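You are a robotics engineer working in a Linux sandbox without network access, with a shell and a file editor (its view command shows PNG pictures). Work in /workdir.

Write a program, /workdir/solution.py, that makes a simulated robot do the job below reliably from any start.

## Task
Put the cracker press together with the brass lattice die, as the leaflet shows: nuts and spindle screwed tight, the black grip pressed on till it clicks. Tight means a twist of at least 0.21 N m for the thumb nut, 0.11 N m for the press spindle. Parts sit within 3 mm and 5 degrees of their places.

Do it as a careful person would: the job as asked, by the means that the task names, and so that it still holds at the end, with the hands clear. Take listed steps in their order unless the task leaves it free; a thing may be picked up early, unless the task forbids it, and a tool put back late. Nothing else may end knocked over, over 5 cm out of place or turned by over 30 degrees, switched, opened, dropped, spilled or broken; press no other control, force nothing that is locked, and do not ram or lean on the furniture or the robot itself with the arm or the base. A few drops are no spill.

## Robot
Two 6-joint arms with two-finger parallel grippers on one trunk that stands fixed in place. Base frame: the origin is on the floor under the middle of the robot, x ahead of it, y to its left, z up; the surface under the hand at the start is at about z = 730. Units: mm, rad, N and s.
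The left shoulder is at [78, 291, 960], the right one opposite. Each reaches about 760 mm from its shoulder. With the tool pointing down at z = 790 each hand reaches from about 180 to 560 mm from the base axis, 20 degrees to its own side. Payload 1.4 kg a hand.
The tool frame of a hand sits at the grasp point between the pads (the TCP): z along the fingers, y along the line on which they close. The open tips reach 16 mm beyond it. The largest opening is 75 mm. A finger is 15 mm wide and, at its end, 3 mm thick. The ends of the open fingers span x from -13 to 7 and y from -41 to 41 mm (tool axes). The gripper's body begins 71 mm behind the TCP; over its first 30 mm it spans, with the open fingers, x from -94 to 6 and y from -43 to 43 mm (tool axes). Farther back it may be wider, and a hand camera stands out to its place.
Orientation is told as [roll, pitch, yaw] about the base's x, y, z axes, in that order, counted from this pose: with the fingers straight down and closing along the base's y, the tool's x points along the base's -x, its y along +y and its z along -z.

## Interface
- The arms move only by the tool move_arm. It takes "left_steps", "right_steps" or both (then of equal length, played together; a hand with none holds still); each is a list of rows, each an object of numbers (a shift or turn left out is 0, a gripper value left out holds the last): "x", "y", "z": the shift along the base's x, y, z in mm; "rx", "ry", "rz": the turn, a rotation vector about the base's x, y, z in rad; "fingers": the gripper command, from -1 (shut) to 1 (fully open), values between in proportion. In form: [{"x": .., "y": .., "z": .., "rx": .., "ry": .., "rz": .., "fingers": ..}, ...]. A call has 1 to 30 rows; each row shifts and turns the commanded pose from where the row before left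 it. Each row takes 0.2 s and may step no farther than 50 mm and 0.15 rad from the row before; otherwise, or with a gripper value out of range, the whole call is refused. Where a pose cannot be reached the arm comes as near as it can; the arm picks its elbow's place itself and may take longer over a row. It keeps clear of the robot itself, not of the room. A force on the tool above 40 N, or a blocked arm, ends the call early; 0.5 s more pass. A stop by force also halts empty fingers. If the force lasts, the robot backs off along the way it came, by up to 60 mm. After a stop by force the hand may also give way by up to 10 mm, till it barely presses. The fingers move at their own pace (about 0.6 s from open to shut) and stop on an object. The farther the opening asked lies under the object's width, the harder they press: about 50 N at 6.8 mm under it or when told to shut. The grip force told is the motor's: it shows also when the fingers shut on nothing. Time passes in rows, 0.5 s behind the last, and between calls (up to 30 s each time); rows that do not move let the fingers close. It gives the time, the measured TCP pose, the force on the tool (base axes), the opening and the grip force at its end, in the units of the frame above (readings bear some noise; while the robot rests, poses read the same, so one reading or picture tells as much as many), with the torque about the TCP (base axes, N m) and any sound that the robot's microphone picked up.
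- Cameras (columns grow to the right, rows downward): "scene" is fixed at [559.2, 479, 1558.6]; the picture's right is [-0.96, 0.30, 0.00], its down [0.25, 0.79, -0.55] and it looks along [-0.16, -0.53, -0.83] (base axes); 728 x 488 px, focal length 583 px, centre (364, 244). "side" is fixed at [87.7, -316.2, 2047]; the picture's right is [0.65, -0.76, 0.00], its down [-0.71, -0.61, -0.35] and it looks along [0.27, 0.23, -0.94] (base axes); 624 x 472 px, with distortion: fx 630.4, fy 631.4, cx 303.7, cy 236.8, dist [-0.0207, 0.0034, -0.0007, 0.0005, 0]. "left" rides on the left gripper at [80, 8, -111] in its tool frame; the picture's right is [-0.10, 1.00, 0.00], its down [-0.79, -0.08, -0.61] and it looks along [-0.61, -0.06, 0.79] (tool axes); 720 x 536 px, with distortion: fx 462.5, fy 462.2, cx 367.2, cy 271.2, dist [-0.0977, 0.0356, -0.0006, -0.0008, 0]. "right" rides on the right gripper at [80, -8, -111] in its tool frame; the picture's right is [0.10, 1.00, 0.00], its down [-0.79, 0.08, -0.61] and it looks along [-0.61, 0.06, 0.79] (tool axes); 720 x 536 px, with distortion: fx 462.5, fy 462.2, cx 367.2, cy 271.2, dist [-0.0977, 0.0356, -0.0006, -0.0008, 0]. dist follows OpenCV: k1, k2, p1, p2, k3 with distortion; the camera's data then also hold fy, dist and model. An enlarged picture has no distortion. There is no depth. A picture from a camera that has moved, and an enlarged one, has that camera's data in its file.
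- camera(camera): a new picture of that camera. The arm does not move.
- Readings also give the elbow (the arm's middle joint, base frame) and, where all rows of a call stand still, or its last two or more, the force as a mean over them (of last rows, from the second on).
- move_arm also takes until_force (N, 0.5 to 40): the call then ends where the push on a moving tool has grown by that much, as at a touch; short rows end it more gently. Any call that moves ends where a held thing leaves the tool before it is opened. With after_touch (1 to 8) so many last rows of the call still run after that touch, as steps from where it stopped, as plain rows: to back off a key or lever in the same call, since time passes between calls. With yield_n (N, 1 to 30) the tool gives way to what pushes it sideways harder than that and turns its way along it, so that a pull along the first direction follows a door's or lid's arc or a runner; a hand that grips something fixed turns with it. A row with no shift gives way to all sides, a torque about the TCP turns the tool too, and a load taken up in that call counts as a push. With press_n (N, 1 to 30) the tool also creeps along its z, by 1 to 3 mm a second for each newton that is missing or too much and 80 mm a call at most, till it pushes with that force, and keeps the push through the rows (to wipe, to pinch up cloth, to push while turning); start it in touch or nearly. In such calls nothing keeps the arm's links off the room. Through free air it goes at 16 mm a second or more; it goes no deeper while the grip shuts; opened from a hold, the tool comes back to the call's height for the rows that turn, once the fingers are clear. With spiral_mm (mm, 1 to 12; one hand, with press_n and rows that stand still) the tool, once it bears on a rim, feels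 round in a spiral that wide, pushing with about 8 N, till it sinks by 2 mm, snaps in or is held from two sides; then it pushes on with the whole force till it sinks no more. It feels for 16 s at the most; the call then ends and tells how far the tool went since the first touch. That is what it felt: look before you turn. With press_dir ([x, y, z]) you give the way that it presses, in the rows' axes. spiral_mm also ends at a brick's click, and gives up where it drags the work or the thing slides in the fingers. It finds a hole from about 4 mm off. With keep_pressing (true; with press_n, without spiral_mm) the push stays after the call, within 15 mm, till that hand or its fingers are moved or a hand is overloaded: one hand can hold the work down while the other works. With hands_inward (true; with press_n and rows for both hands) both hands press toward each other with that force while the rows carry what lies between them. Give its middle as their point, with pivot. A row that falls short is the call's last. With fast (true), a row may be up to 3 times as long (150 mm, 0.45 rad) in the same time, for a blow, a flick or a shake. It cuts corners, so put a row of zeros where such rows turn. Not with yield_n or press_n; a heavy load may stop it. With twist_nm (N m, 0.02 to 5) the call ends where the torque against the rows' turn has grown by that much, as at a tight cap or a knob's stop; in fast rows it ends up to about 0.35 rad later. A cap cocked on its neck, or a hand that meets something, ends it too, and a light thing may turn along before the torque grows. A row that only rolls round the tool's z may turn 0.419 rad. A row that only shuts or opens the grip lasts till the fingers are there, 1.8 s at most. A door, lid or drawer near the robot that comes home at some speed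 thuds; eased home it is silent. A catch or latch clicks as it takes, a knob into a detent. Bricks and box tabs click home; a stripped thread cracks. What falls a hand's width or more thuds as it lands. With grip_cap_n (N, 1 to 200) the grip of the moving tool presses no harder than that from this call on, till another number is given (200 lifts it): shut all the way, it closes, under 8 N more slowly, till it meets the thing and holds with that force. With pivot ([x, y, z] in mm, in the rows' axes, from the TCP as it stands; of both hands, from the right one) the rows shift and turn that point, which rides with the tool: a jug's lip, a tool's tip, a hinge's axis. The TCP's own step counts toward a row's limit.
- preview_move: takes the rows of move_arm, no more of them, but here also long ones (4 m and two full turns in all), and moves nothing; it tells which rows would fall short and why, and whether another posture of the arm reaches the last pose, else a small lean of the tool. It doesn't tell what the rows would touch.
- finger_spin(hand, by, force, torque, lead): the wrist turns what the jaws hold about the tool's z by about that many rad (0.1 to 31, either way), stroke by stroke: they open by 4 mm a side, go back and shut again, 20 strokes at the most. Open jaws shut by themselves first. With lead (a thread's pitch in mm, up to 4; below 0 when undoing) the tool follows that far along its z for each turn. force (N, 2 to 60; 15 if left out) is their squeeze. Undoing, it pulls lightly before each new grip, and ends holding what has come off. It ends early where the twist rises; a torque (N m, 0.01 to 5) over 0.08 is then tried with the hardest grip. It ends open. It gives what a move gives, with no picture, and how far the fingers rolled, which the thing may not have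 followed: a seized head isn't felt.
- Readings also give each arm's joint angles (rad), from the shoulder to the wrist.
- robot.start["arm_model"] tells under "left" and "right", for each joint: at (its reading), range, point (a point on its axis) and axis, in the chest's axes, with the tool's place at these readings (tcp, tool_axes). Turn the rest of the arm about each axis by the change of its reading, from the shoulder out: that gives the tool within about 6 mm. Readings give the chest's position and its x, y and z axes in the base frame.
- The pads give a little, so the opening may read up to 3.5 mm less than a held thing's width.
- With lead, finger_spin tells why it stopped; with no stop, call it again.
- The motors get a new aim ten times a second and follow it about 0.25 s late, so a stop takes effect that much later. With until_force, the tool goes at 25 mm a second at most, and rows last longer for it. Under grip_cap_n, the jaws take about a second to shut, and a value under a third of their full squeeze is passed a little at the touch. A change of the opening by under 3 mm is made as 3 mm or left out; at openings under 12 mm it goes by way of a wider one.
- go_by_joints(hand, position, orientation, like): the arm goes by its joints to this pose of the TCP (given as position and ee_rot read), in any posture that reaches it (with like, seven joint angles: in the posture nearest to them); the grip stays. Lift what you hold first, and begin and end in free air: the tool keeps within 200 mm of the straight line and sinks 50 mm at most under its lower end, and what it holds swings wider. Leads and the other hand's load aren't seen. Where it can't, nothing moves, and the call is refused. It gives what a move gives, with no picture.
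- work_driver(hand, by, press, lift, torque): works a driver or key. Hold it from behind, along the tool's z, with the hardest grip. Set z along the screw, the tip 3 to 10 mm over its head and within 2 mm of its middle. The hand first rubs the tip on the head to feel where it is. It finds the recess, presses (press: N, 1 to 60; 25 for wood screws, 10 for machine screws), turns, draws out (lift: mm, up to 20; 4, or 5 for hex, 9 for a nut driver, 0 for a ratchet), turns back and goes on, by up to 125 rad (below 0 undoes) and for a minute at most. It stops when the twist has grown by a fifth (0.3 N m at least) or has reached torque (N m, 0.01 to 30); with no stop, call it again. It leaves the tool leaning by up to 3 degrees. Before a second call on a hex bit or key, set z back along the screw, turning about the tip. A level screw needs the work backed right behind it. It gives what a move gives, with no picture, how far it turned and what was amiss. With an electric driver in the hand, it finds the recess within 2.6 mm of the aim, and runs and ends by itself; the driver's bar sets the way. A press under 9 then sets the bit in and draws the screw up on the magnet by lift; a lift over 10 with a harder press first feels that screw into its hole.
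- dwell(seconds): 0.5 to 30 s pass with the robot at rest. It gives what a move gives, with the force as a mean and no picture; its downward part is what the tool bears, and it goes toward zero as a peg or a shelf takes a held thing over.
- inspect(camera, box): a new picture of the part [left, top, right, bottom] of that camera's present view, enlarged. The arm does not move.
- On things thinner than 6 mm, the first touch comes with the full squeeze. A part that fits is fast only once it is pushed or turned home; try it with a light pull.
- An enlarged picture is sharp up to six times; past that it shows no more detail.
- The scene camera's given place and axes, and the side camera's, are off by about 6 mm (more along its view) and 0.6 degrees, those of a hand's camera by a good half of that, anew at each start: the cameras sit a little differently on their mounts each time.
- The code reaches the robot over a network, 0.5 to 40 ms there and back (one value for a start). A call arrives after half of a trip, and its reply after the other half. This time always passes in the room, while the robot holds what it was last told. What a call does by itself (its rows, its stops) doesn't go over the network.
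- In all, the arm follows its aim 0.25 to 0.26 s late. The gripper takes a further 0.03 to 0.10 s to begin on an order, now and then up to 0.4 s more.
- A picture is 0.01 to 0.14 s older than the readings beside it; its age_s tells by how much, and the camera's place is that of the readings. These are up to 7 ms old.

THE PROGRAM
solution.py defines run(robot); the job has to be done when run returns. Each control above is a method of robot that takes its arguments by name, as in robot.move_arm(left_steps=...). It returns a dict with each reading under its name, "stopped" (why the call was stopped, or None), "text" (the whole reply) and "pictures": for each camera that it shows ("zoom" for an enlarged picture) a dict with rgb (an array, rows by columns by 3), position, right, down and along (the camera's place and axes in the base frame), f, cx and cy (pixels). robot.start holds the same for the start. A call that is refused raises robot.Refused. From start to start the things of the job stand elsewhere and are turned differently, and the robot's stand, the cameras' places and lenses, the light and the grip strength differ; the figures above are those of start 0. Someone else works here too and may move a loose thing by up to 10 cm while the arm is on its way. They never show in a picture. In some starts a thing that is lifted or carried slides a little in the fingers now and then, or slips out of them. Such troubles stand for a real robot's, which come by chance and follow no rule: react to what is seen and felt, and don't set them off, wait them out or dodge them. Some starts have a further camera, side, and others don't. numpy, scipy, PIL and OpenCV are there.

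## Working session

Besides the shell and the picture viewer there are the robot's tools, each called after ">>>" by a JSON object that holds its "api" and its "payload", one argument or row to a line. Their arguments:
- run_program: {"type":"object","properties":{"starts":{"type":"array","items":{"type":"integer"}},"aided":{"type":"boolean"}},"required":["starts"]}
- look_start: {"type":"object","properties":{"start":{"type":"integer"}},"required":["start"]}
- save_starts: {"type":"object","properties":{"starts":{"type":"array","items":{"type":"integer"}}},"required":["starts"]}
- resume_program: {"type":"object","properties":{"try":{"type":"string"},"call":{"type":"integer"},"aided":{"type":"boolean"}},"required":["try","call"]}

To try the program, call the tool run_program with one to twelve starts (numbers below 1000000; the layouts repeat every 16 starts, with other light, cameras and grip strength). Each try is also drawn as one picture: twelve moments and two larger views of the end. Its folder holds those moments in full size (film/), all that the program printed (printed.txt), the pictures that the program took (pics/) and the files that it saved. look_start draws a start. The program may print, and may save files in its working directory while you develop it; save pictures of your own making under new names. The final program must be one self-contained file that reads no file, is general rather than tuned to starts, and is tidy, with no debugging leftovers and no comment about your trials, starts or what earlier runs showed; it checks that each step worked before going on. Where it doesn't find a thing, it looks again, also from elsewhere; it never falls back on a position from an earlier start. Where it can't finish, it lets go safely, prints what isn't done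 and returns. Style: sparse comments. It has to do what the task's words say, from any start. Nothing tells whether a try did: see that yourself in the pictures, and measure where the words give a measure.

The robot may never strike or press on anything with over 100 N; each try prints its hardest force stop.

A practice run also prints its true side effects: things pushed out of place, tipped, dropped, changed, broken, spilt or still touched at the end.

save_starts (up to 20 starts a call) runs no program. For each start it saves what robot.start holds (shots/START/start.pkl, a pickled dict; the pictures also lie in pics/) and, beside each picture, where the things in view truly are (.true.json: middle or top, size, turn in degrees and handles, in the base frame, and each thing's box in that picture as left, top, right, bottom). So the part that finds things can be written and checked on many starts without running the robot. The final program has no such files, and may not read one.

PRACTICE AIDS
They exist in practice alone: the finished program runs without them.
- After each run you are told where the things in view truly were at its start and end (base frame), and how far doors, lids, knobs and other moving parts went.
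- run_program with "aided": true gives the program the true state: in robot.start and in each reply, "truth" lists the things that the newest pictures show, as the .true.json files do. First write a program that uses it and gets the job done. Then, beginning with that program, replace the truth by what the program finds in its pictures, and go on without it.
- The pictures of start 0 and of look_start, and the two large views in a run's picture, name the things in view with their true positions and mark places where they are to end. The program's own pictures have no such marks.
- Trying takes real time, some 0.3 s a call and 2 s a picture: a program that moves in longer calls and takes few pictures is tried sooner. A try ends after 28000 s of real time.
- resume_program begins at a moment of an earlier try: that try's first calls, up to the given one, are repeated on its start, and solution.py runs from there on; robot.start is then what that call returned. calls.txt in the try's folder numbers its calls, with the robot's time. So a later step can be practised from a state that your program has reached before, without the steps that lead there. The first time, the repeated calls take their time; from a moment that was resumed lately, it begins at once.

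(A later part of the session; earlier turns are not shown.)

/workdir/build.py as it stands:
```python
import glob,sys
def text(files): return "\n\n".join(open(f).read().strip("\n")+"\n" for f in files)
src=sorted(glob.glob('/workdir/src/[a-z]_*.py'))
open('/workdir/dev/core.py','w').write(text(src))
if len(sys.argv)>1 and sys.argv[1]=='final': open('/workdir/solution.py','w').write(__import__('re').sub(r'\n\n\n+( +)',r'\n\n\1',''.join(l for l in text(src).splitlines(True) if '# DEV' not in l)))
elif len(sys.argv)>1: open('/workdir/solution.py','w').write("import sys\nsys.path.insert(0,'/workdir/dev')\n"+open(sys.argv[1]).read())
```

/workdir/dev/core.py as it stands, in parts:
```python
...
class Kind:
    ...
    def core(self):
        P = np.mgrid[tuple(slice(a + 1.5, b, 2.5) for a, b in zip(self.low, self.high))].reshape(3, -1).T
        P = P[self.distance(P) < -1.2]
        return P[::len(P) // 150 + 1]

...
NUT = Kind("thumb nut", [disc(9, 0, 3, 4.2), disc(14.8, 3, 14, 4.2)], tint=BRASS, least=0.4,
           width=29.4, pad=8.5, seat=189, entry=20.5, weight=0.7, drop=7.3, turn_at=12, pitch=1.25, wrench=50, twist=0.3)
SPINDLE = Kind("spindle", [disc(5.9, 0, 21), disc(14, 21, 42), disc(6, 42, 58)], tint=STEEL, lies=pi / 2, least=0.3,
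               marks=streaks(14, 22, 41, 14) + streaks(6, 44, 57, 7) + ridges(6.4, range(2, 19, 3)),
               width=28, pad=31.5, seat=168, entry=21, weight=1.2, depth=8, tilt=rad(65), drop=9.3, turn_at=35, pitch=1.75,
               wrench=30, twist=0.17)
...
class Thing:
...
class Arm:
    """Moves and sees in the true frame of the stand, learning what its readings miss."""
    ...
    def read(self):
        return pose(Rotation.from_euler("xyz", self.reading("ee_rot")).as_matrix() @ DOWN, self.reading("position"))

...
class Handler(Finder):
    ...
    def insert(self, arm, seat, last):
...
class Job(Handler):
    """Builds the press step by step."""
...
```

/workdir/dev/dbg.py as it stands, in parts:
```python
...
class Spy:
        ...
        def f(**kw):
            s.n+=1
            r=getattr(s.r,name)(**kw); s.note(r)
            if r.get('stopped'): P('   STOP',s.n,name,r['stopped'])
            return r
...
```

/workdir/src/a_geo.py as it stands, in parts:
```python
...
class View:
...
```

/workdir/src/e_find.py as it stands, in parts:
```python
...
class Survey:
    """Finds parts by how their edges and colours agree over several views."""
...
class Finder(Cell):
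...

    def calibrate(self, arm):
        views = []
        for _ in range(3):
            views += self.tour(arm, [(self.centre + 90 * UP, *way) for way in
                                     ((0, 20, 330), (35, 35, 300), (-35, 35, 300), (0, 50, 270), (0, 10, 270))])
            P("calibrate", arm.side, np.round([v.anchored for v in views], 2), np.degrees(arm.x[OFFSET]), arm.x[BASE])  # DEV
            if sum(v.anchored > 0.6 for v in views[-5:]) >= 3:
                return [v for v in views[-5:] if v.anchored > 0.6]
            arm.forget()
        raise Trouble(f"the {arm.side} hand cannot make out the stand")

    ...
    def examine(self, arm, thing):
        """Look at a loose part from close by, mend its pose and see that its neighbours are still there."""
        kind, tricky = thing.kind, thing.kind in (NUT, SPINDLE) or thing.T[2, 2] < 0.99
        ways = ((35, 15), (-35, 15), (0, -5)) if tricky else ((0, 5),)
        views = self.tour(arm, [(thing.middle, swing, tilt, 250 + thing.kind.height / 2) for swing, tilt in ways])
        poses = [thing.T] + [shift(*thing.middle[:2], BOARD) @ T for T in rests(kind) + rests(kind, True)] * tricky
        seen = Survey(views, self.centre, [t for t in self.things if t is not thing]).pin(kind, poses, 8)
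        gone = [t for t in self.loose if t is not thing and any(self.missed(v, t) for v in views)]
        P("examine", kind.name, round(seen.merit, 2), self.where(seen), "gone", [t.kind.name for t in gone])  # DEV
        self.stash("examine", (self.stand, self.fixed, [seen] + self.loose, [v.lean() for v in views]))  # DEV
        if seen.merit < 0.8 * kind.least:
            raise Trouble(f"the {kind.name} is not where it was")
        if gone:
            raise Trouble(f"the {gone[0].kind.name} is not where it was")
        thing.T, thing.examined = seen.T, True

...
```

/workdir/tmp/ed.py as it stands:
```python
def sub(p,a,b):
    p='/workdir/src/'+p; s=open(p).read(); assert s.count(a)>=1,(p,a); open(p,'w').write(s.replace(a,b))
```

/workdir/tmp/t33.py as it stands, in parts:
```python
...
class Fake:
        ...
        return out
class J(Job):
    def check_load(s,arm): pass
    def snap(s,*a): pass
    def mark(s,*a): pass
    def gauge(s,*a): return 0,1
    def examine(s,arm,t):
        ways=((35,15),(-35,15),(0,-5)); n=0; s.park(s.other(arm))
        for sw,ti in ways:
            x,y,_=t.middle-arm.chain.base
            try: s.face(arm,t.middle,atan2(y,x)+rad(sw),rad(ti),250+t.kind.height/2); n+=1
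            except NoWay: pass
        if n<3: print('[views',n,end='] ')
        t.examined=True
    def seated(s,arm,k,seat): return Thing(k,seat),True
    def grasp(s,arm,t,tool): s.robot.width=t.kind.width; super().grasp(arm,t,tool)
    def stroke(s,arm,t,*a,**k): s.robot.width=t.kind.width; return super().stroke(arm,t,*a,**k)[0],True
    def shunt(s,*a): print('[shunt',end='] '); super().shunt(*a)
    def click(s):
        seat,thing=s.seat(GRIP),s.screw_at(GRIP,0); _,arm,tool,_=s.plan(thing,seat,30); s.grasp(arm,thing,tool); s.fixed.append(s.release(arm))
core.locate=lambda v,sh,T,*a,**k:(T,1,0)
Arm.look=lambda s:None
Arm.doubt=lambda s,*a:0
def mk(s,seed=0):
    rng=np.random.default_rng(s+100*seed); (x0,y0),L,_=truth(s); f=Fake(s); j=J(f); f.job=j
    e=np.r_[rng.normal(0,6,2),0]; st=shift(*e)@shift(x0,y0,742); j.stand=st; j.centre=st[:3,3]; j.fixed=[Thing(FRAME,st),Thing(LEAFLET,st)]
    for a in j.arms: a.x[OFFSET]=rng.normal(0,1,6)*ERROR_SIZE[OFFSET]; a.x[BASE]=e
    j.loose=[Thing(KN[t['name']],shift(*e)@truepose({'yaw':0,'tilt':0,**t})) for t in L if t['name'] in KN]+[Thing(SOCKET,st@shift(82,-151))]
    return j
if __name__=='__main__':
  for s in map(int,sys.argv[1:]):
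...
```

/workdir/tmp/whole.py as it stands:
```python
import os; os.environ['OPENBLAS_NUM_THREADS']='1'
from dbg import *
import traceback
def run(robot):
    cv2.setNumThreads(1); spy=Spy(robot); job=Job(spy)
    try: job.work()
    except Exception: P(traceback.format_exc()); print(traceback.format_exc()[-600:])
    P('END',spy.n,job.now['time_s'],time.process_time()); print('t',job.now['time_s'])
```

>>> {"api": "run_program", "payload": {
  "starts": [32,33,34,35,36,37,38,39,40,41,44,46],
  "aided": true
}}

```text
start 32: the program ran to its end; ended at 79 s after 42 calls; force stops 0; side effects: none; picture: runs/028_start32/film.png
truly, at the start (base frame, mm): lattice die middle [470.0, 151.0, 759.0], turned -80.0 degrees; sealing ring middle [377.0, 47.0, 746.0], turned -108.0 degrees; press barrel middle [562.0, 120.0, 782.0], turned 165.0 degrees; piston middle [482.0, 56.0, 767.0], turned -55.0 degrees; barrel collar middle [560.0, 209.0, 749.0], turned 80.0 degrees; press yoke middle [355.0, -85.0, 748.0], turned -90.0 degrees; thumb nut middle [582.0, -108.0, 749.0], turned 52.0 degrees; thumb nut middle [326.0, -324.0, 749.0], turned 76.0 degrees; press spindle middle [598.0, -206.0, 756.0], turned -47.0 degrees; hand grip middle [404.0, -342.0, 757.0], turned -16.0 degrees; press stand middle [485.0, -75.0, 847.0], turned -90.0 degrees; plywood work board middle [570.0, -75.0, 747.0], turned -90.0 degrees; star die middle [350.0, 165.0, 759.0], turned -90.0 degrees
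truly, at the end (base frame, mm): lattice die middle [470.0, 151.0, 759.0], turned -80.0 degrees; sealing ring middle [377.0, 47.0, 746.0], turned -108.0 degrees; press barrel middle [562.0, 120.0, 782.0], turned 165.0 degrees; piston middle [482.0, 56.0, 767.0], turned -55.0 degrees; barrel collar middle [560.0, 209.0, 749.0], turned 80.0 degrees; press yoke middle [355.0, -85.0, 748.0], turned -90.0 degrees; thumb nut middle [582.0, -108.0, 749.0], turned 52.0 degrees; thumb nut middle [326.0, -324.0, 749.0], turned 76.0 degrees; press spindle middle [598.0, -206.0, 756.0], turned -47.0 degrees; hand grip middle [404.0, -342.0, 757.0], turned -16.0 degrees; star die middle [350.0, 165.0, 759.0], turned -90.0 degrees; press stand middle [485.0, -75.0, 847.0], turned -90.0 degrees; plywood work board middle [570.0, -75.0, 747.0], turned -90.0 degrees; leaflet middle [734.0, -75.0, 875.0], turned -90.0 degrees
last = self.fetch(kind, seat)
                ~~~~~~~~~~^^^^^^^^^^^^
  File "/workdir/dev/core.py", line 1591, in fetch
    self.examine(arm or self.arms[int(thing.middle[1] < 0)], thing)
    ~~~~~~~~~~~~^^^^^^^^^^^^^^^^^^^^^^^^^^^^^^^^^^^^^^^^^^^^^^^^^^^
  File "/workdir/dev/core.py", line 1308, in examine
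    poses = [thing.T] + [shift(*thing.middle[:2], BOARD) @ T for T in rests(kind) + rests(kind, True)] * tricky
                        ~~~~~~~~~~~~~~~~~~~~~~~~~~~~~~~~~~~~~~~~~~~~~~~~~~~~~~~~~~~~~~~~~~~~~~~~~~~~~~~^~~~~~~~
TypeError: can't multiply sequence by non-int of type 'numpy.bool'

t 78.7

start 33: the program ran to its end; ended at 83 s after 43 calls; force stops 0; side effects: none; picture: runs/028_start33/film.png
truly, at the start (base frame, mm): lattice die middle [441.0, 287.0, 759.0], turned -16.0 degrees; sealing ring middle [312.0, 172.0, 746.0], turned -26.0 degrees; press barrel middle [565.0, 175.0, 782.0], turned -90.0 degrees; piston middle [465.0, 175.0, 767.0], turned -90.0 degrees; barrel collar middle [585.0, 260.0, 749.0], turned -157.0 degrees; press yoke middle [368.0, 43.0, 748.0], turned 82.0 degrees; thumb nut middle [336.0, -88.0, 749.0], turned -148.0 degrees; thumb nut middle [325.0, -292.0, 740.0], turned 25.0 degrees; press spindle middle [404.0, -225.0, 756.0], turned 158.0 degrees; hand grip middle [523.0, -277.0, 757.0], turned 40.0 degrees; press stand middle [485.0, 25.0, 847.0], turned -90.0 degrees; star die middle [350.0, 265.0, 759.0], turned -90.0 degrees; plywood work board middle [570.0, 25.0, 747.0], turned -90.0 degrees
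truly, at the end (base frame, mm): lattice die middle [441.0, 287.0, 759.0], turned -16.0 degrees; sealing ring middle [312.0, 172.0, 746.0], turned -26.0 degrees; press barrel middle [565.0, 175.0, 782.0], turned -90.0 degrees; piston middle [465.0, 175.0, 767.0], turned -90.0 degrees; barrel collar middle [585.0, 260.0, 749.0], turned -157.0 degrees; press yoke middle [368.0, 43.0, 748.0], turned 82.0 degrees; thumb nut middle [336.0, -88.0, 749.0], turned -148.0 degrees; thumb nut middle [325.0, -292.0, 740.0], turned 25.0 degrees; press spindle middle [404.0, -225.0, 756.0], turned 158.0 degrees; hand grip middle [523.0, -277.0, 757.0], turned 40.0 degrees; star die middle [350.0, 265.0, 759.0], turned -90.0 degrees; press stand middle [485.0, 25.0, 847.0], turned -90.0 degrees; plywood work board middle [570.0, 25.0, 747.0], turned -90.0 degrees; orange t-shirt middle [560.0, -428.0, 752.0], its own corners (two of the hem, then the upper outer ends) [[583.0, -479.0, 733.0], [554.0, -424.0, 732.0], [622.0, -396.0, 731.0], [445.0, -472.0, 731.0]], the middle of its top edge [525.0, -383.0, 732.0], 22% lying open; leaflet middle [734.0, 25.0, 875.0], turned -90.0 degrees; folded teal t-shirt middle [443.0, -727.0, 761.0], turned -89.0 degrees
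last = self.fetch(kind, seat)
                ~~~~~~~~~~^^^^^^^^^^^^
  File "/workdir/dev/core.py", line 1591, in fetch
    self.examine(arm or self.arms[int(thing.middle[1] < 0)], thing)
    ~~~~~~~~~~~~^^^^^^^^^^^^^^^^^^^^^^^^^^^^^^^^^^^^^^^^^^^^^^^^^^^
  File "/workdir/dev/core.py", line 1308, in examine
    poses = [thing.T] + [shift(*thing.middle[:2], BOARD) @ T for T in rests(kind) + rests(kind, True)] * tricky
                        ~~~~~~~~~~~~~~~~~~~~~~~~~~~~~~~~~~~~~~~~~~~~~~~~~~~~~~~~~~~~~~~~~~~~~~~~~~~~~~~^~~~~~~~
TypeError: can't multiply sequence by non-int of type 'numpy.bool'

t 83.4

start 34: the program ran to its end; ended at 87 s after 43 calls; force stops 0; side effects: none; picture: runs/028_start34/film.png
truly, at the start (base frame, mm): lattice die middle [465.0, 222.0, 759.0], turned 168.0 degrees; sealing ring middle [384.0, 89.0, 746.0], turned 100.0 degrees; press barrel middle [579.0, 178.0, 782.0], turned 55.0 degrees; piston middle [485.0, 111.0, 767.0], turned -19.0 degrees; barrel collar middle [582.0, 267.0, 749.0], turned 6.0 degrees; press yoke middle [355.0, -35.0, 748.0], turned -90.0 degrees; thumb nut middle [367.0, -286.0, 749.0], turned 60.0 degrees; thumb nut middle [605.0, -114.0, 749.0], turned -8.0 degrees; press spindle middle [540.0, -278.0, 756.0], turned -15.0 degrees; hand grip middle [441.0, -156.0, 757.0], turned -12.0 degrees; star die middle [350.0, 215.0, 759.0], turned -90.0 degrees; orange t-shirt middle [560.0, -478.0, 752.0], its own corners (two of the hem, then the upper outer ends) [[583.0, -529.0, 733.0], [554.0, -474.0, 732.0], [622.0, -446.0, 731.0], [445.0, -522.0, 731.0]], the middle of its top edge [525.0, -433.0, 732.0], 22% lying open; folded teal t-shirt middle [443.0, -777.0, 761.0], turned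 -89.0 degrees; folded teal t-shirt middle [454.0, -784.0, 740.0], turned -91.0 degrees
truly, at the end (base frame, mm): lattice die middle [465.0, 222.0, 759.0], turned 168.0 degrees; sealing ring middle [384.0, 89.0, 746.0], turned 100.0 degrees; press barrel middle [579.0, 178.0, 782.0], turned 55.0 degrees; piston middle [485.0, 111.0, 767.0], turned -19.0 degrees; barrel collar middle [582.0, 267.0, 749.0], turned 6.0 degrees; press yoke middle [355.0, -35.0, 748.0], turned -90.0 degrees; thumb nut middle [367.0, -286.0, 749.0], turned 60.0 degrees; thumb nut middle [605.0, -114.0, 749.0], turned -8.0 degrees; press spindle middle [540.0, -278.0, 756.0], turned -15.0 degrees; hand grip middle [441.0, -156.0, 757.0], turned -12.0 degrees; star die middle [350.0, 215.0, 759.0], turned -90.0 degrees; press stand middle [485.0, -25.0, 847.0], turned -90.0 degrees; plywood work board middle [570.0, -25.0, 747.0], turned -90.0 degrees; orange t-shirt middle [560.0, -478.0, 752.0], its own corners (two of the hem, then the upper outer ends) [[583.0, -529.0, 733.0], [554.0, -474.0, 732.0], [622.0, -446.0, 731.0], [445.0, -522.0, 731.0]], the middle of its top edge [525.0, -433.0, 732.0], 22% lying open; leaflet middle [734.0, -25.0, 875.0], turned -90.0 degrees
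last = self.fetch(kind, seat)
                ~~~~~~~~~~^^^^^^^^^^^^
  File "/workdir/dev/core.py", line 1591, in fetch
    self.examine(arm or self.arms[int(thing.middle[1] < 0)], thing)
    ~~~~~~~~~~~~^^^^^^^^^^^^^^^^^^^^^^^^^^^^^^^^^^^^^^^^^^^^^^^^^^^
  File "/workdir/dev/core.py", line 1308, in examine
    poses = [thing.T] + [shift(*thing.middle[:2], BOARD) @ T for T in rests(kind) + rests(kind, True)] * tricky
                        ~~~~~~~~~~~~~~~~~~~~~~~~~~~~~~~~~~~~~~~~~~~~~~~~~~~~~~~~~~~~~~~~~~~~~~~~~~~~~~~^~~~~~~~
TypeError: can't multiply sequence by non-int of type 'numpy.bool'

t 87.0

start 35: the program ran to its end; ended at 82 s after 43 calls; force stops 0; side effects: none; picture: runs/028_start35/film.png
truly, at the start (base frame, mm): lattice die middle [474.0, 311.0, 759.0], turned -90.0 degrees; sealing ring middle [311.0, 147.0, 746.0], turned -28.0 degrees; press barrel middle [590.0, 93.0, 782.0], turned 94.0 degrees; piston middle [390.0, 150.0, 767.0], turned 84.0 degrees; barrel collar middle [540.0, 174.0, 749.0], turned 2.0 degrees; press yoke middle [330.0, 8.0, 748.0], turned 80.0 degrees; thumb nut middle [335.0, -163.0, 749.0], turned -136.0 degrees; thumb nut middle [598.0, -14.0, 749.0], turned -80.0 degrees; press spindle middle [410.0, -134.0, 756.0], turned -112.0 degrees; hand grip middle [526.0, -136.0, 757.0], turned 102.0 degrees; star die middle [350.0, 265.0, 759.0], turned -90.0 degrees; press stand middle [485.0, 25.0, 847.0], turned -90.0 degrees; orange t-shirt middle [560.0, -428.0, 752.0], its own corners (two of the hem, then the upper outer ends) [[583.0, -479.0, 733.0], [554.0, -424.0, 732.0], [622.0, -396.0, 731.0], [445.0, -472.0, 731.0]], the middle of its top edge [525.0, -383.0, 732.0], 22% lying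 open; plywood work board middle [570.0, 25.0, 747.0], turned -90.0 degrees; folded teal t-shirt middle [443.0, -727.0, 761.0], turned -89.0 degrees; folded teal t-shirt middle [454.0, -734.0, 740.0], turned -91.0 degrees
truly, at the end (base frame, mm): lattice die middle [474.0, 311.0, 759.0], turned -90.0 degrees; sealing ring middle [311.0, 147.0, 746.0], turned -28.0 degrees; press barrel middle [590.0, 93.0, 782.0], turned 94.0 degrees; piston middle [390.0, 150.0, 767.0], turned 84.0 degrees; barrel collar middle [540.0, 174.0, 749.0], turned 2.0 degrees; press yoke middle [330.0, 8.0, 748.0], turned 80.0 degrees; thumb nut middle [335.0, -163.0, 749.0], turned -136.0 degrees; thumb nut middle [598.0, -14.0, 749.0], turned -80.0 degrees; press spindle middle [410.0, -134.0, 756.0], turned -112.0 degrees; hand grip middle [526.0, -136.0, 757.0], turned 102.0 degrees; star die middle [350.0, 265.0, 759.0], turned -90.0 degrees; press stand middle [485.0, 25.0, 847.0], turned -90.0 degrees; plywood work board middle [570.0, 25.0, 747.0], turned -90.0 degrees; orange t-shirt middle [560.0, -428.0, 752.0], its own corners (two of the hem, then the upper outer ends) [[583.0, -479.0, 733.0], [554.0, -424.0, 732.0], [622.0, -396.0, 731.0], [445.0, -472.0, 731.0]], the middle of its top edge [525.0, -383.0, 732.0], 22% lying open; leaflet middle [734.0, 25.0, 875.0], turned -90.0 degrees; folded teal t-shirt middle [443.0, -727.0, 761.0], turned -89.0 degrees
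last = self.fetch(kind, seat)
                ~~~~~~~~~~^^^^^^^^^^^^
  File "/workdir/dev/core.py", line 1591, in fetch
    self.examine(arm or self.arms[int(thing.middle[1] < 0)], thing)
    ~~~~~~~~~~~~^^^^^^^^^^^^^^^^^^^^^^^^^^^^^^^^^^^^^^^^^^^^^^^^^^^
  File "/workdir/dev/core.py", line 1308, in examine
    poses = [thing.T] + [shift(*thing.middle[:2], BOARD) @ T for T in rests(kind) + rests(kind, True)] * tricky
                        ~~~~~~~~~~~~~~~~~~~~~~~~~~~~~~~~~~~~~~~~~~~~~~~~~~~~~~~~~~~~~~~~~~~~~~~~~~~~~~~^~~~~~~~
TypeError: can't multiply sequence by non-int of type 'numpy.bool'

t 81.6

start 36: the program ran to its end; ended at 78 s after 42 calls; force stops 0; side effects: none; picture: runs/028_start36/film.png
truly, at the start (base frame, mm): lattice die middle [593.0, -35.0, 759.0], turned -179.0 degrees; sealing ring middle [343.0, 81.0, 746.0], turned -170.0 degrees; press barrel middle [546.0, 54.0, 782.0], turned 1.0 degrees; piston middle [458.0, 210.0, 767.0], turned 120.0 degrees; barrel collar middle [552.0, 215.0, 749.0], turned 25.0 degrees; press yoke middle [339.0, -38.0, 748.0], turned 55.0 degrees; thumb nut middle [411.0, -264.0, 749.0], turned -77.0 degrees; thumb nut middle [422.0, -212.0, 749.0], turned -90.0 degrees; press spindle middle [571.0, -148.0, 756.0], turned -118.0 degrees; hand grip middle [541.0, -340.0, 757.0], turned 97.0 degrees; press stand middle [485.0, -75.0, 847.0], turned -90.0 degrees; star die middle [350.0, 165.0, 759.0], turned -90.0 degrees; plywood work board middle [570.0, -75.0, 747.0], turned -90.0 degrees
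truly, at the end (base frame, mm): lattice die middle [593.0, -35.0, 759.0], turned -179.0 degrees; sealing ring middle [343.0, 81.0, 746.0], turned -170.0 degrees; press barrel middle [546.0, 54.0, 782.0], turned 1.0 degrees; piston middle [458.0, 210.0, 767.0], turned 120.0 degrees; barrel collar middle [552.0, 215.0, 749.0], turned 25.0 degrees; press yoke middle [339.0, -38.0, 748.0], turned 55.0 degrees; thumb nut middle [411.0, -264.0, 749.0], turned -77.0 degrees; thumb nut middle [422.0, -212.0, 749.0], turned -90.0 degrees; press spindle middle [571.0, -148.0, 756.0], turned -118.0 degrees; hand grip middle [541.0, -340.0, 757.0], turned 97.0 degrees; press stand middle [485.0, -75.0, 847.0], turned -90.0 degrees; plywood work board middle [570.0, -75.0, 747.0], turned -90.0 degrees; leaflet middle [734.0, -75.0, 875.0], turned -90.0 degrees; star die middle [350.0, 165.0, 759.0], turned -90.0 degrees
last = self.fetch(kind, seat)
                ~~~~~~~~~~^^^^^^^^^^^^
  File "/workdir/dev/core.py", line 1591, in fetch
    self.examine(arm or self.arms[int(thing.middle[1] < 0)], thing)
    ~~~~~~~~~~~~^^^^^^^^^^^^^^^^^^^^^^^^^^^^^^^^^^^^^^^^^^^^^^^^^^^
  File "/workdir/dev/core.py", line 1308, in examine
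    poses = [thing.T] + [shift(*thing.middle[:2], BOARD) @ T for T in rests(kind) + rests(kind, True)] * tricky
                        ~~~~~~~~~~~~~~~~~~~~~~~~~~~~~~~~~~~~~~~~~~~~~~~~~~~~~~~~~~~~~~~~~~~~~~~~~~~~~~~^~~~~~~~
TypeError: can't multiply sequence by non-int of type 'numpy.bool'

t 77.5

start 37: the program ran to its end; ended at 80 s after 42 calls; force stops 0; side effects: none; picture: runs/028_start37/film.png
truly, at the start (base frame, mm): lattice die middle [310.0, 83.0, 759.0], turned 35.0 degrees; sealing ring middle [477.0, -170.0, 746.0], turned 101.0 degrees; press barrel middle [585.0, 71.0, 782.0], turned 3.0 degrees; piston middle [465.0, 125.0, 767.0], turned -90.0 degrees; barrel collar middle [567.0, 152.0, 749.0], turned 51.0 degrees; press yoke middle [342.0, -56.0, 748.0], turned 79.0 degrees; thumb nut middle [482.0, -238.0, 749.0], turned 178.0 degrees; thumb nut middle [606.0, -273.0, 749.0], turned -70.0 degrees; press spindle middle [409.0, -143.0, 756.0], turned -5.0 degrees; hand grip middle [459.0, -316.0, 757.0], turned -49.0 degrees; star die middle [350.0, 215.0, 759.0], turned -90.0 degrees; press stand middle [485.0, -25.0, 847.0], turned -90.0 degrees; orange t-shirt middle [560.0, -478.0, 752.0], its own corners (two of the hem, then the upper outer ends) [[583.0, -529.0, 733.0], [554.0, -474.0, 732.0], [622.0, -446.0, 731.0], [445.0, -522.0, 731.0]], the middle of its top edge [525.0, -433.0, 732.0], 22% lying open; plywood work board middle [570.0, -25.0, 747.0], turned -90.0 degrees; folded teal t-shirt middle [443.0, -777.0, 761.0], turned -89.0 degrees; folded teal t-shirt middle [454.0, -784.0, 740.0], turned -91.0 degrees
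truly, at the end (base frame, mm): lattice die middle [310.0, 83.0, 759.0], turned 35.0 degrees; sealing ring middle [477.0, -170.0, 746.0], turned 101.0 degrees; press barrel middle [585.0, 71.0, 782.0], turned 3.0 degrees; piston middle [465.0, 125.0, 767.0], turned -90.0 degrees; barrel collar middle [567.0, 152.0, 749.0], turned 51.0 degrees; press yoke middle [342.0, -56.0, 748.0], turned 79.0 degrees; thumb nut middle [482.0, -238.0, 749.0], turned 178.0 degrees; thumb nut middle [606.0, -273.0, 749.0], turned -70.0 degrees; press spindle middle [409.0, -143.0, 756.0], turned -5.0 degrees; hand grip middle [459.0, -316.0, 757.0], turned -49.0 degrees; star die middle [350.0, 215.0, 759.0], turned -90.0 degrees; press stand middle [485.0, -25.0, 847.0], turned -90.0 degrees; plywood work board middle [570.0, -25.0, 747.0], turned -90.0 degrees; leaflet middle [734.0, -25.0, 875.0], turned -90.0 degrees
last = self.fetch(kind, seat)
                ~~~~~~~~~~^^^^^^^^^^^^
  File "/workdir/dev/core.py", line 1591, in fetch
    self.examine(arm or self.arms[int(thing.middle[1] < 0)], thing)
    ~~~~~~~~~~~~^^^^^^^^^^^^^^^^^^^^^^^^^^^^^^^^^^^^^^^^^^^^^^^^^^^
  File "/workdir/dev/core.py", line 1308, in examine
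    poses = [thing.T] + [shift(*thing.middle[:2], BOARD) @ T for T in rests(kind) + rests(kind, True)] * tricky
                        ~~~~~~~~~~~~~~~~~~~~~~~~~~~~~~~~~~~~~~~~~~~~~~~~~~~~~~~~~~~~~~~~~~~~~~~~~~~~~~~^~~~~~~~
TypeError: can't multiply sequence by non-int of type 'numpy.bool'

t 80.3

start 38: the program ran to its end; ended at 79 s after 43 calls; force stops 0; side effects: none; picture: runs/028_start38/film.png
truly, at the start (base frame, mm): lattice die middle [479.0, 271.0, 759.0], turned 84.0 degrees; sealing ring middle [351.0, -10.0, 746.0], turned 19.0 degrees; press barrel middle [503.0, 168.0, 782.0], turned 125.0 degrees; piston middle [371.0, 166.0, 767.0], turned -35.0 degrees; barrel collar middle [616.0, 321.0, 749.0], turned -112.0 degrees; press yoke middle [517.0, -210.0, 748.0], turned -8.0 degrees; thumb nut middle [507.0, -275.0, 749.0], turned 103.0 degrees; thumb nut middle [297.0, -225.0, 749.0], turned -103.0 degrees; press spindle middle [409.0, -213.0, 756.0], turned -171.0 degrees; hand grip middle [589.0, -37.0, 757.0], turned -88.0 degrees; star die middle [350.0, 265.0, 759.0], turned -90.0 degrees; orange t-shirt middle [560.0, -428.0, 752.0], its own corners (two of the hem, then the upper outer ends) [[583.0, -479.0, 733.0], [554.0, -424.0, 732.0], [622.0, -396.0, 731.0], [445.0, -472.0, 731.0]], the middle of its top edge [525.0, -383.0, 732.0], 22% lying open; folded teal t-shirt middle [443.0, -727.0, 761.0], turned -89.0 degrees; folded teal t-shirt middle [454.0, -734.0, 740.0], turned -91.0 degrees
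truly, at the end (base frame, mm): lattice die middle [479.0, 271.0, 759.0], turned 84.0 degrees; sealing ring middle [351.0, -10.0, 746.0], turned 19.0 degrees; press barrel middle [503.0, 168.0, 782.0], turned 125.0 degrees; piston middle [371.0, 166.0, 767.0], turned -35.0 degrees; barrel collar middle [616.0, 321.0, 749.0], turned -112.0 degrees; press yoke middle [517.0, -210.0, 748.0], turned -8.0 degrees; thumb nut middle [507.0, -275.0, 749.0], turned 103.0 degrees; thumb nut middle [297.0, -225.0, 749.0], turned -103.0 degrees; press spindle middle [409.0, -213.0, 756.0], turned -171.0 degrees; hand grip middle [589.0, -37.0, 757.0], turned -88.0 degrees; star die middle [350.0, 265.0, 759.0], turned -90.0 degrees; press stand middle [485.0, 25.0, 847.0], turned -90.0 degrees; plywood work board middle [570.0, 25.0, 747.0], turned -90.0 degrees; orange t-shirt middle [560.0, -428.0, 752.0], its own corners (two of the hem, then the upper outer ends) [[583.0, -479.0, 733.0], [554.0, -424.0, 732.0], [622.0, -396.0, 731.0], [445.0, -472.0, 731.0]], the middle of its top edge [525.0, -383.0, 732.0], 22% lying open; leaflet middle [734.0, 25.0, 875.0], turned -90.0 degrees; folded teal t-shirt middle [443.0, -727.0, 761.0], turned -89.0 degrees
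last = self.fetch(kind, seat)
                ~~~~~~~~~~^^^^^^^^^^^^
  File "/workdir/dev/core.py", line 1591, in fetch
    self.examine(arm or self.arms[int(thing.middle[1] < 0)], thing)
    ~~~~~~~~~~~~^^^^^^^^^^^^^^^^^^^^^^^^^^^^^^^^^^^^^^^^^^^^^^^^^^^
  File "/workdir/dev/core.py", line 1308, in examine
    poses = [thing.T] + [shift(*thing.middle[:2], BOARD) @ T for T in rests(kind) + rests(kind, True)] * tricky
                        ~~~~~~~~~~~~~~~~~~~~~~~~~~~~~~~~~~~~~~~~~~~~~~~~~~~~~~~~~~~~~~~~~~~~~~~~~~~~~~~^~~~~~~~
TypeError: can't multiply sequence by non-int of type 'numpy.bool'

t 79.0

start 39: the program ran to its end; ended at 82 s after 42 calls; force stops 0; side effects: none; picture: runs/028_start39/film.png
truly, at the start (base frame, mm): lattice die middle [495.0, 165.0, 759.0], turned -90.0 degrees; sealing ring middle [366.0, -212.0, 746.0], turned -155.0 degrees; press barrel middle [615.0, 75.0, 782.0], turned -90.0 degrees; piston middle [515.0, 75.0, 767.0], turned -90.0 degrees; barrel collar middle [601.0, 200.0, 749.0], turned 28.0 degrees; press yoke middle [362.0, -68.0, 748.0], turned 79.0 degrees; thumb nut middle [451.0, -342.0, 749.0], turned -108.0 degrees; thumb nut middle [383.0, -390.0, 743.0], turned -172.0 degrees; press spindle middle [523.0, -264.0, 756.0], turned -131.0 degrees; hand grip middle [519.0, -342.0, 757.0], turned -63.0 degrees; press stand middle [535.0, -75.0, 847.0], turned -90.0 degrees; star die middle [400.0, 165.0, 759.0], turned -90.0 degrees
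truly, at the end (base frame, mm): lattice die middle [495.0, 165.0, 759.0], turned -90.0 degrees; sealing ring middle [366.0, -212.0, 746.0], turned -155.0 degrees; press barrel middle [615.0, 75.0, 782.0], turned -90.0 degrees; piston middle [515.0, 75.0, 767.0], turned -90.0 degrees; barrel collar middle [601.0, 200.0, 749.0], turned 28.0 degrees; press yoke middle [362.0, -68.0, 748.0], turned 79.0 degrees; thumb nut middle [451.0, -342.0, 749.0], turned -108.0 degrees; thumb nut middle [383.0, -390.0, 743.0], turned -172.0 degrees; press spindle middle [523.0, -264.0, 756.0], turned -131.0 degrees; hand grip middle [519.0, -342.0, 757.0], turned -63.0 degrees; star die middle [400.0, 165.0, 759.0], turned -90.0 degrees; press stand middle [535.0, -75.0, 847.0], turned -90.0 degrees; plywood work board middle [620.0, -75.0, 747.0], turned -90.0 degrees; leaflet middle [784.0, -75.0, 875.0], turned -90.0 degrees
last = self.fetch(kind, seat)
                ~~~~~~~~~~^^^^^^^^^^^^
  File "/workdir/dev/core.py", line 1591, in fetch
    self.examine(arm or self.arms[int(thing.middle[1] < 0)], thing)
    ~~~~~~~~~~~~^^^^^^^^^^^^^^^^^^^^^^^^^^^^^^^^^^^^^^^^^^^^^^^^^^^
  File "/workdir/dev/core.py", line 1308, in examine
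    poses = [thing.T] + [shift(*thing.middle[:2], BOARD) @ T for T in rests(kind) + rests(kind, True)] * tricky
                        ~~~~~~~~~~~~~~~~~~~~~~~~~~~~~~~~~~~~~~~~~~~~~~~~~~~~~~~~~~~~~~~~~~~~~~~~~~~~~~~^~~~~~~~
TypeError: can't multiply sequence by non-int of type 'numpy.bool'

t 82.3

start 40: the program ran to its end; ended at 85 s after 42 calls; force stops 0; side effects: none; picture: runs/028_start40/film.png
truly, at the start (base frame, mm): lattice die middle [355.0, -20.0, 759.0], turned -107.0 degrees; sealing ring middle [338.0, 108.0, 746.0], turned 75.0 degrees; press barrel middle [463.0, 265.0, 782.0], turned -131.0 degrees; piston middle [469.0, 150.0, 767.0], turned -180.0 degrees; barrel collar middle [587.0, 231.0, 749.0], turned -160.0 degrees; press yoke middle [573.0, -28.0, 748.0], turned 87.0 degrees; thumb nut middle [531.0, -158.0, 749.0], turned -38.0 degrees; thumb nut middle [579.0, -208.0, 749.0], turned -176.0 degrees; press spindle middle [537.0, -262.0, 756.0], turned -59.0 degrees; hand grip middle [464.0, -290.0, 757.0], turned -45.0 degrees; star die middle [350.0, 215.0, 759.0], turned -90.0 degrees; orange t-shirt middle [560.0, -478.0, 752.0], its own corners (two of the hem, then the upper outer ends) [[583.0, -529.0, 733.0], [554.0, -474.0, 732.0], [622.0, -446.0, 731.0], [445.0, -522.0, 731.0]], the middle of its top edge [525.0, -433.0, 732.0], 22% lying open; folded teal t-shirt middle [443.0, -777.0, 761.0], turned -89.0 degrees; folded teal t-shirt middle [454.0, -784.0, 740.0], turned -91.0 degrees
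truly, at the end (base frame, mm): lattice die middle [355.0, -20.0, 759.0], turned -107.0 degrees; sealing ring middle [338.0, 108.0, 746.0], turned 75.0 degrees; press barrel middle [463.0, 265.0, 782.0], turned -131.0 degrees; piston middle [469.0, 150.0, 767.0], turned -180.0 degrees; barrel collar middle [587.0, 231.0, 749.0], turned -160.0 degrees; press yoke middle [573.0, -28.0, 748.0], turned 87.0 degrees; thumb nut middle [531.0, -158.0, 749.0], turned -38.0 degrees; thumb nut middle [579.0, -208.0, 749.0], turned -176.0 degrees; press spindle middle [537.0, -262.0, 756.0], turned -59.0 degrees; hand grip middle [464.0, -290.0, 757.0], turned -45.0 degrees; press stand middle [485.0, -25.0, 847.0], turned -90.0 degrees; plywood work board middle [570.0, -25.0, 747.0], turned -90.0 degrees; star die middle [350.0, 215.0, 759.0], turned -90.0 degrees; leaflet middle [734.0, -25.0, 875.0], turned -90.0 degrees
last = self.fetch(kind, seat)
                ~~~~~~~~~~^^^^^^^^^^^^
  File "/workdir/dev/core.py", line 1591, in fetch
    self.examine(arm or self.arms[int(thing.middle[1] < 0)], thing)
    ~~~~~~~~~~~~^^^^^^^^^^^^^^^^^^^^^^^^^^^^^^^^^^^^^^^^^^^^^^^^^^^
  File "/workdir/dev/core.py", line 1308, in examine
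    poses = [thing.T] + [shift(*thing.middle[:2], BOARD) @ T for T in rests(kind) + rests(kind, True)] * tricky
                        ~~~~~~~~~~~~~~~~~~~~~~~~~~~~~~~~~~~~~~~~~~~~~~~~~~~~~~~~~~~~~~~~~~~~~~~~~~~~~~~^~~~~~~~
TypeError: can't multiply sequence by non-int of type 'numpy.bool'

t 85.3

start 41: the program ran to its end; ended at 81 s after 42 calls; force stops 0; side effects: none; picture: runs/028_start41/film.png
truly, at the start (base frame, mm): lattice die middle [490.0, 169.0, 759.0], turned 95.0 degrees; sealing ring middle [332.0, 45.0, 746.0], turned 114.0 degrees; press barrel middle [589.0, 72.0, 782.0], turned -10.0 degrees; piston middle [464.0, 97.0, 767.0], turned 162.0 degrees; barrel collar middle [587.0, 193.0, 749.0], turned 123.0 degrees; press yoke middle [349.0, -100.0, 748.0], turned -40.0 degrees; thumb nut middle [605.0, -298.0, 749.0], turned -90.0 degrees; thumb nut middle [339.0, -349.0, 749.0], turned -10.0 degrees; press spindle middle [478.0, -361.0, 756.0], turned 171.0 degrees; hand grip middle [440.0, -297.0, 757.0], turned 29.0 degrees; star die middle [350.0, 165.0, 759.0], turned -90.0 degrees; press stand middle [485.0, -75.0, 847.0], turned -90.0 degrees; plywood work board middle [570.0, -75.0, 747.0], turned -90.0 degrees; leaflet middle [734.0, -75.0, 875.0], turned -90.0 degrees
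truly, at the end (base frame, mm): lattice die middle [490.0, 169.0, 759.0], turned 95.0 degrees; sealing ring middle [332.0, 45.0, 746.0], turned 114.0 degrees; press barrel middle [589.0, 72.0, 782.0], turned -10.0 degrees; piston middle [464.0, 97.0, 767.0], turned 162.0 degrees; barrel collar middle [587.0, 193.0, 749.0], turned 123.0 degrees; press yoke middle [349.0, -100.0, 748.0], turned -40.0 degrees; thumb nut middle [605.0, -298.0, 749.0], turned -90.0 degrees; thumb nut middle [339.0, -349.0, 749.0], turned -10.0 degrees; press spindle middle [478.0, -361.0, 756.0], turned 171.0 degrees; hand grip middle [440.0, -297.0, 757.0], turned 29.0 degrees; star die middle [350.0, 165.0, 759.0], turned -90.0 degrees; press stand middle [485.0, -75.0, 847.0], turned -90.0 degrees; plywood work board middle [570.0, -75.0, 747.0], turned -90.0 degrees; leaflet middle [734.0, -75.0, 875.0], turned -90.0 degrees
last = self.fetch(kind, seat)
                ~~~~~~~~~~^^^^^^^^^^^^
  File "/workdir/dev/core.py", line 1591, in fetch
    self.examine(arm or self.arms[int(thing.middle[1] < 0)], thing)
    ~~~~~~~~~~~~^^^^^^^^^^^^^^^^^^^^^^^^^^^^^^^^^^^^^^^^^^^^^^^^^^^
  File "/workdir/dev/core.py", line 1308, in examine
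    poses = [thing.T] + [shift(*thing.middle[:2], BOARD) @ T for T in rests(kind) + rests(kind, True)] * tricky
                        ~~~~~~~~~~~~~~~~~~~~~~~~~~~~~~~~~~~~~~~~~~~~~~~~~~~~~~~~~~~~~~~~~~~~~~~~~~~~~~~^~~~~~~~
TypeError: can't multiply sequence by non-int of type 'numpy.bool'

t 80.8

start 44: the program ran to its end; ended at 82 s after 43 calls; force stops 0; side effects: none; picture: runs/028_start44/film.png
truly, at the start (base frame, mm): lattice die middle [522.0, 152.0, 759.0], turned 136.0 degrees; sealing ring middle [382.0, 36.0, 746.0], turned 99.0 degrees; press barrel middle [501.0, 45.0, 782.0], turned 106.0 degrees; piston middle [641.0, -156.0, 767.0], turned 103.0 degrees; barrel collar middle [659.0, 163.0, 749.0], turned -146.0 degrees; press yoke middle [405.0, -135.0, 748.0], turned -90.0 degrees; thumb nut middle [367.0, -403.0, 749.0], turned 101.0 degrees; thumb nut middle [525.0, -446.0, 737.0], turned -176.0 degrees; press spindle middle [385.0, -258.0, 756.0], turned 82.0 degrees; hand grip middle [524.0, -264.0, 757.0], turned 119.0 degrees; star die middle [400.0, 115.0, 759.0], turned -90.0 degrees; orange t-shirt middle [610.0, -578.0, 752.0], its own corners (two of the hem, then the upper outer ends) [[633.0, -629.0, 733.0], [604.0, -574.0, 732.0], [672.0, -546.0, 731.0], [495.0, -622.0, 731.0]], the middle of its top edge [575.0, -533.0, 732.0], 22% lying open
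truly, at the end (base frame, mm): lattice die middle [522.0, 152.0, 759.0], turned 136.0 degrees; sealing ring middle [382.0, 36.0, 746.0], turned 99.0 degrees; press barrel middle [501.0, 45.0, 782.0], turned 106.0 degrees; piston middle [641.0, -156.0, 767.0], turned 103.0 degrees; barrel collar middle [659.0, 163.0, 749.0], turned -146.0 degrees; press yoke middle [405.0, -135.0, 748.0], turned -90.0 degrees; thumb nut middle [367.0, -403.0, 749.0], turned 101.0 degrees; thumb nut middle [525.0, -446.0, 737.0], turned -176.0 degrees; press spindle middle [385.0, -258.0, 756.0], turned 82.0 degrees; hand grip middle [524.0, -264.0, 757.0], turned 119.0 degrees; star die middle [400.0, 115.0, 759.0], turned -90.0 degrees; press stand middle [535.0, -125.0, 847.0], turned -90.0 degrees; plywood work board middle [620.0, -125.0, 747.0], turned -90.0 degrees; leaflet middle [784.0, -125.0, 875.0], turned -90.0 degrees; orange t-shirt middle [610.0, -578.0, 752.0], its own corners (two of the hem, then the upper outer ends) [[633.0, -629.0, 733.0], [604.0, -574.0, 732.0], [672.0, -546.0, 731.0], [495.0, -622.0, 731.0]], the middle of its top edge [575.0, -533.0, 732.0], 22% lying open
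last = self.fetch(kind, seat)
                ~~~~~~~~~~^^^^^^^^^^^^
  File "/workdir/dev/core.py", line 1591, in fetch
    self.examine(arm or self.arms[int(thing.middle[1] < 0)], thing)
    ~~~~~~~~~~~~^^^^^^^^^^^^^^^^^^^^^^^^^^^^^^^^^^^^^^^^^^^^^^^^^^^
  File "/workdir/dev/core.py", line 1308, in examine
    poses = [thing.T] + [shift(*thing.middle[:2], BOARD) @ T for T in rests(kind) + rests(kind, True)] * tricky
                        ~~~~~~~~~~~~~~~~~~~~~~~~~~~~~~~~~~~~~~~~~~~~~~~~~~~~~~~~~~~~~~~~~~~~~~~~~~~~~~~^~~~~~~~
TypeError: can't multiply sequence by non-int of type 'numpy.bool'

t 81.9

start 46: the program ran to its end; ended at 85 s after 43 calls; force stops 0; side effects: none; picture: runs/028_start46/film.png
truly, at the start (base frame, mm): lattice die middle [439.0, 222.0, 759.0], turned -124.0 degrees; sealing ring middle [359.0, 57.0, 746.0], turned -16.0 degrees; press barrel middle [539.0, 142.0, 782.0], turned 180.0 degrees; piston middle [465.0, 125.0, 767.0], turned -90.0 degrees; barrel collar middle [549.0, 258.0, 749.0], turned 175.0 degrees; press yoke middle [314.0, -73.0, 748.0], turned -77.0 degrees; thumb nut middle [392.0, -346.0, 744.0], turned 173.0 degrees; thumb nut middle [385.0, -112.0, 749.0], turned -17.0 degrees; press spindle middle [552.0, -323.0, 756.0], turned -51.0 degrees; hand grip middle [503.0, -243.0, 757.0], turned 3.0 degrees; star die middle [350.0, 215.0, 759.0], turned -90.0 degrees; press stand middle [485.0, -25.0, 847.0], turned -90.0 degrees
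truly, at the end (base frame, mm): lattice die middle [439.0, 222.0, 759.0], turned -124.0 degrees; sealing ring middle [359.0, 57.0, 746.0], turned -16.0 degrees; press barrel middle [539.0, 142.0, 782.0], turned 180.0 degrees; piston middle [465.0, 125.0, 767.0], turned -90.0 degrees; barrel collar middle [549.0, 258.0, 749.0], turned 175.0 degrees; press yoke middle [314.0, -73.0, 748.0], turned -77.0 degrees; thumb nut middle [392.0, -346.0, 744.0], turned 173.0 degrees; thumb nut middle [385.0, -112.0, 749.0], turned -17.0 degrees; press spindle middle [552.0, -323.0, 756.0], turned -51.0 degrees; hand grip middle [503.0, -243.0, 757.0], turned 3.0 degrees; star die middle [350.0, 215.0, 759.0], turned -90.0 degrees; press stand middle [485.0, -25.0, 847.0], turned -90.0 degrees; plywood work board middle [570.0, -25.0, 747.0], turned -90.0 degrees; orange t-shirt middle [560.0, -478.0, 752.0], its own corners (two of the hem, then the upper outer ends) [[583.0, -529.0, 733.0], [554.0, -474.0, 732.0], [622.0, -446.0, 731.0], [445.0, -522.0, 731.0]], the middle of its top edge [525.0, -433.0, 732.0], 22% lying open; leaflet middle [734.0, -25.0, 875.0], turned -90.0 degrees
last = self.fetch(kind, seat)
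                ~~~~~~~~~~^^^^^^^^^^^^
  File "/workdir/dev/core.py", line 1591, in fetch
    self.examine(arm or self.arms[int(thing.middle[1] < 0)], thing)
    ~~~~~~~~~~~~^^^^^^^^^^^^^^^^^^^^^^^^^^^^^^^^^^^^^^^^^^^^^^^^^^^
  File "/workdir/dev/core.py", line 1308, in examine
    poses = [thing.T] + [shift(*thing.middle[:2], BOARD) @ T for T in rests(kind) + rests(kind, True)] * tricky
                        ~~~~~~~~~~~~~~~~~~~~~~~~~~~~~~~~~~~~~~~~~~~~~~~~~~~~~~~~~~~~~~~~~~~~~~~~~~~~~~~^~~~~~~~
TypeError: can't multiply sequence by non-int of type 'numpy.bool'

t 85.1
```

```bash
cd /workdir; python3 - <<'E'
import sys; sys.path.insert(0,'tmp')
from ed import sub
sub('e_find.py','thing.kind in (NUT, SPINDLE) or thing.T[2, 2] < 0.99','thing.kind in (NUT, SPINDLE) or float(thing.T[2, 2]) < 0.99')
s=open('tmp/t33.py').read()
a=s.index("class J(Job):"); b=s.index("def mk(")
s=s[:a]+'''class J(Job):
    def snap(s,*a): pass
    def stash(s,*a): pass
    def mark(s,*a): pass
    def grasp(s,arm,t,tool): s.robot.width=t.kind.width; super().grasp(arm,t,tool)
    def stroke(s,arm,t,*a,**k): s.robot.width=t.kind.width; return super().stroke(arm,t,*a,**k)[0],True
    def shunt(s,*a): print('[shunt',end='] '); super().shunt(*a)
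    def call(s,n,**k):
        r=super().call(n,**k); s.heard.append('snap'); return r
    def tour(s,arm,stops):
        v=super().tour(arm,stops)
        if len(v)<len(stops): print('[views',len(v),len(stops),end='] ')
        return v
REAL=bool(os.environ.get('REAL'))
_loc,_pin=core.locate,Survey.pin
def loc(v,sh,T,cov,*a,**k):
    if REAL: _loc(v,sh,T,cov,*a,**k)
    return T,1,cov
def pin(s,k,poses,r):
    if REAL: _pin(s,k,poses,r)
    return Thing(k,poses[0],1)
core.locate=loc; Survey.pin=pin
if not REAL:
    Survey.__init__=lambda *a:None; Arm.learn=lambda *a:1; Arm.doubt=lambda *a:0; Job.missed=lambda *a:False
def camera(s,camera):
    a=s.job.arms[camera=='right']; p=dict(s.start['pictures'][camera]); T=a.read@s.on[camera]
    p.update(position=T[:3,3],right=T[:3,0],down=T[:3,1],along=T[:3,2]); s.t+=.1; return {'pictures':{camera:p}}
Fake.camera=camera
'''+s[b:]
s=s.replace("f.job=j\n","f.job=j; f.on={a.side:inv(a.read)@View(f.start['pictures'][a.side]).T for a in j.arms}\n")
open('tmp/t33.py','w').write(s)
E
python3 build.py tmp/whole.py; cd tmp; (REAL=1 python3 t33.py 0 > o1.txt 2>&1 &  python3 t33.py 4 12 > o2.txt 2>&1; wait); cat o1.txt o2.txt; cd ../runs; for d in 028_*; do grep -h -E "fingers|calib|survey" $d/log.txt | cut -c1-420 | sed 's/np.float64//g' | tr '\n' ' ' | sed -E 's/calibrate//g; s/  +/ /g' | cut -c1-700; echo; done | head -4
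```

```text
0 [views 2 3] [shunt] 2 cpu 61 sim 952
4 [shunt] FAIL start the spindle no way to take the spindle 4 cpu 22 sim 673
12 [bad start the spindle 2] [bad run the spindle down 5] 2 cpu 14 sim 892
fingers 0.52 fingers 0.53 left [0.86 0.73 0.81 0.86 0.86] [ 0.15 -0.74 0.94 -2.77 0.21 1.95] [ 2.78 6.34 -0.51] right [0.81 0.83 0.87 0.89 0.8 ] [-0.04 -0.29 -0.1 1.21 2.81 -5.54] [ 5.91 18.56 1.44] survey [('barrel', 0.75, 79, 195, 40, 0), ('g ring', 0.95, -108, 123, 4, 0), ('piston', 0.81, -2, 131, 25, 0), ('collar', 0.76, 76, 283, 8, 0), ('ce die', 0.77, -14, 225, 17, 0), ('ar die', 0.73, -133, 239, 17, 0), ('grip', 0.85, -83, -267, 15, 0), ('yoke', 0.93, -130, -10, 6, 0), ('socket', 0.79, 79, -150, 11, 0), ('mb nut', 0.79, 96, -34, 7, 0), ('mb nut', 0.68, -161, -248, 7, 0), ('pindle', 0.49, 111, -131, 14, 90 

fingers 0.48 fingers 0.6 left [0.82 0.87 0.84 0.88 0.83] [ 0.82 -0.82 0.33 -1.27 2.41 -0.13] [ 3.66 -1.33 2.78] right [0.78 0.72 0.86 0.83 0.79] [-0.6 -0.25 0.24 3.09 0.23 2.57] [13.79 1.74 0.94] survey [('barrel', 0.75, 81, 150, 40, 0), ('g ring', 1.0, -172, 147, 4, 0), ('piston', 0.83, -20, 150, 25, 0), ('collar', 0.8, 100, 234, 8, 0), ('ce die', 0.64, -43, 262, 17, 0), ('ar die', 0.73, -135, 240, 17, 0), ('grip', 0.7, 37, -303, 15, 0), ('yoke', 0.95, -117, 19, 6, 0), ('socket', 0.68, 80, -150, 11, 0), ('mb nut', 0.78, -150, -113, 7, 0), ('mb nut', 0.62, -162, -318, -2, 25), ('pindle', 0.46, -81, -251, 14, 
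```

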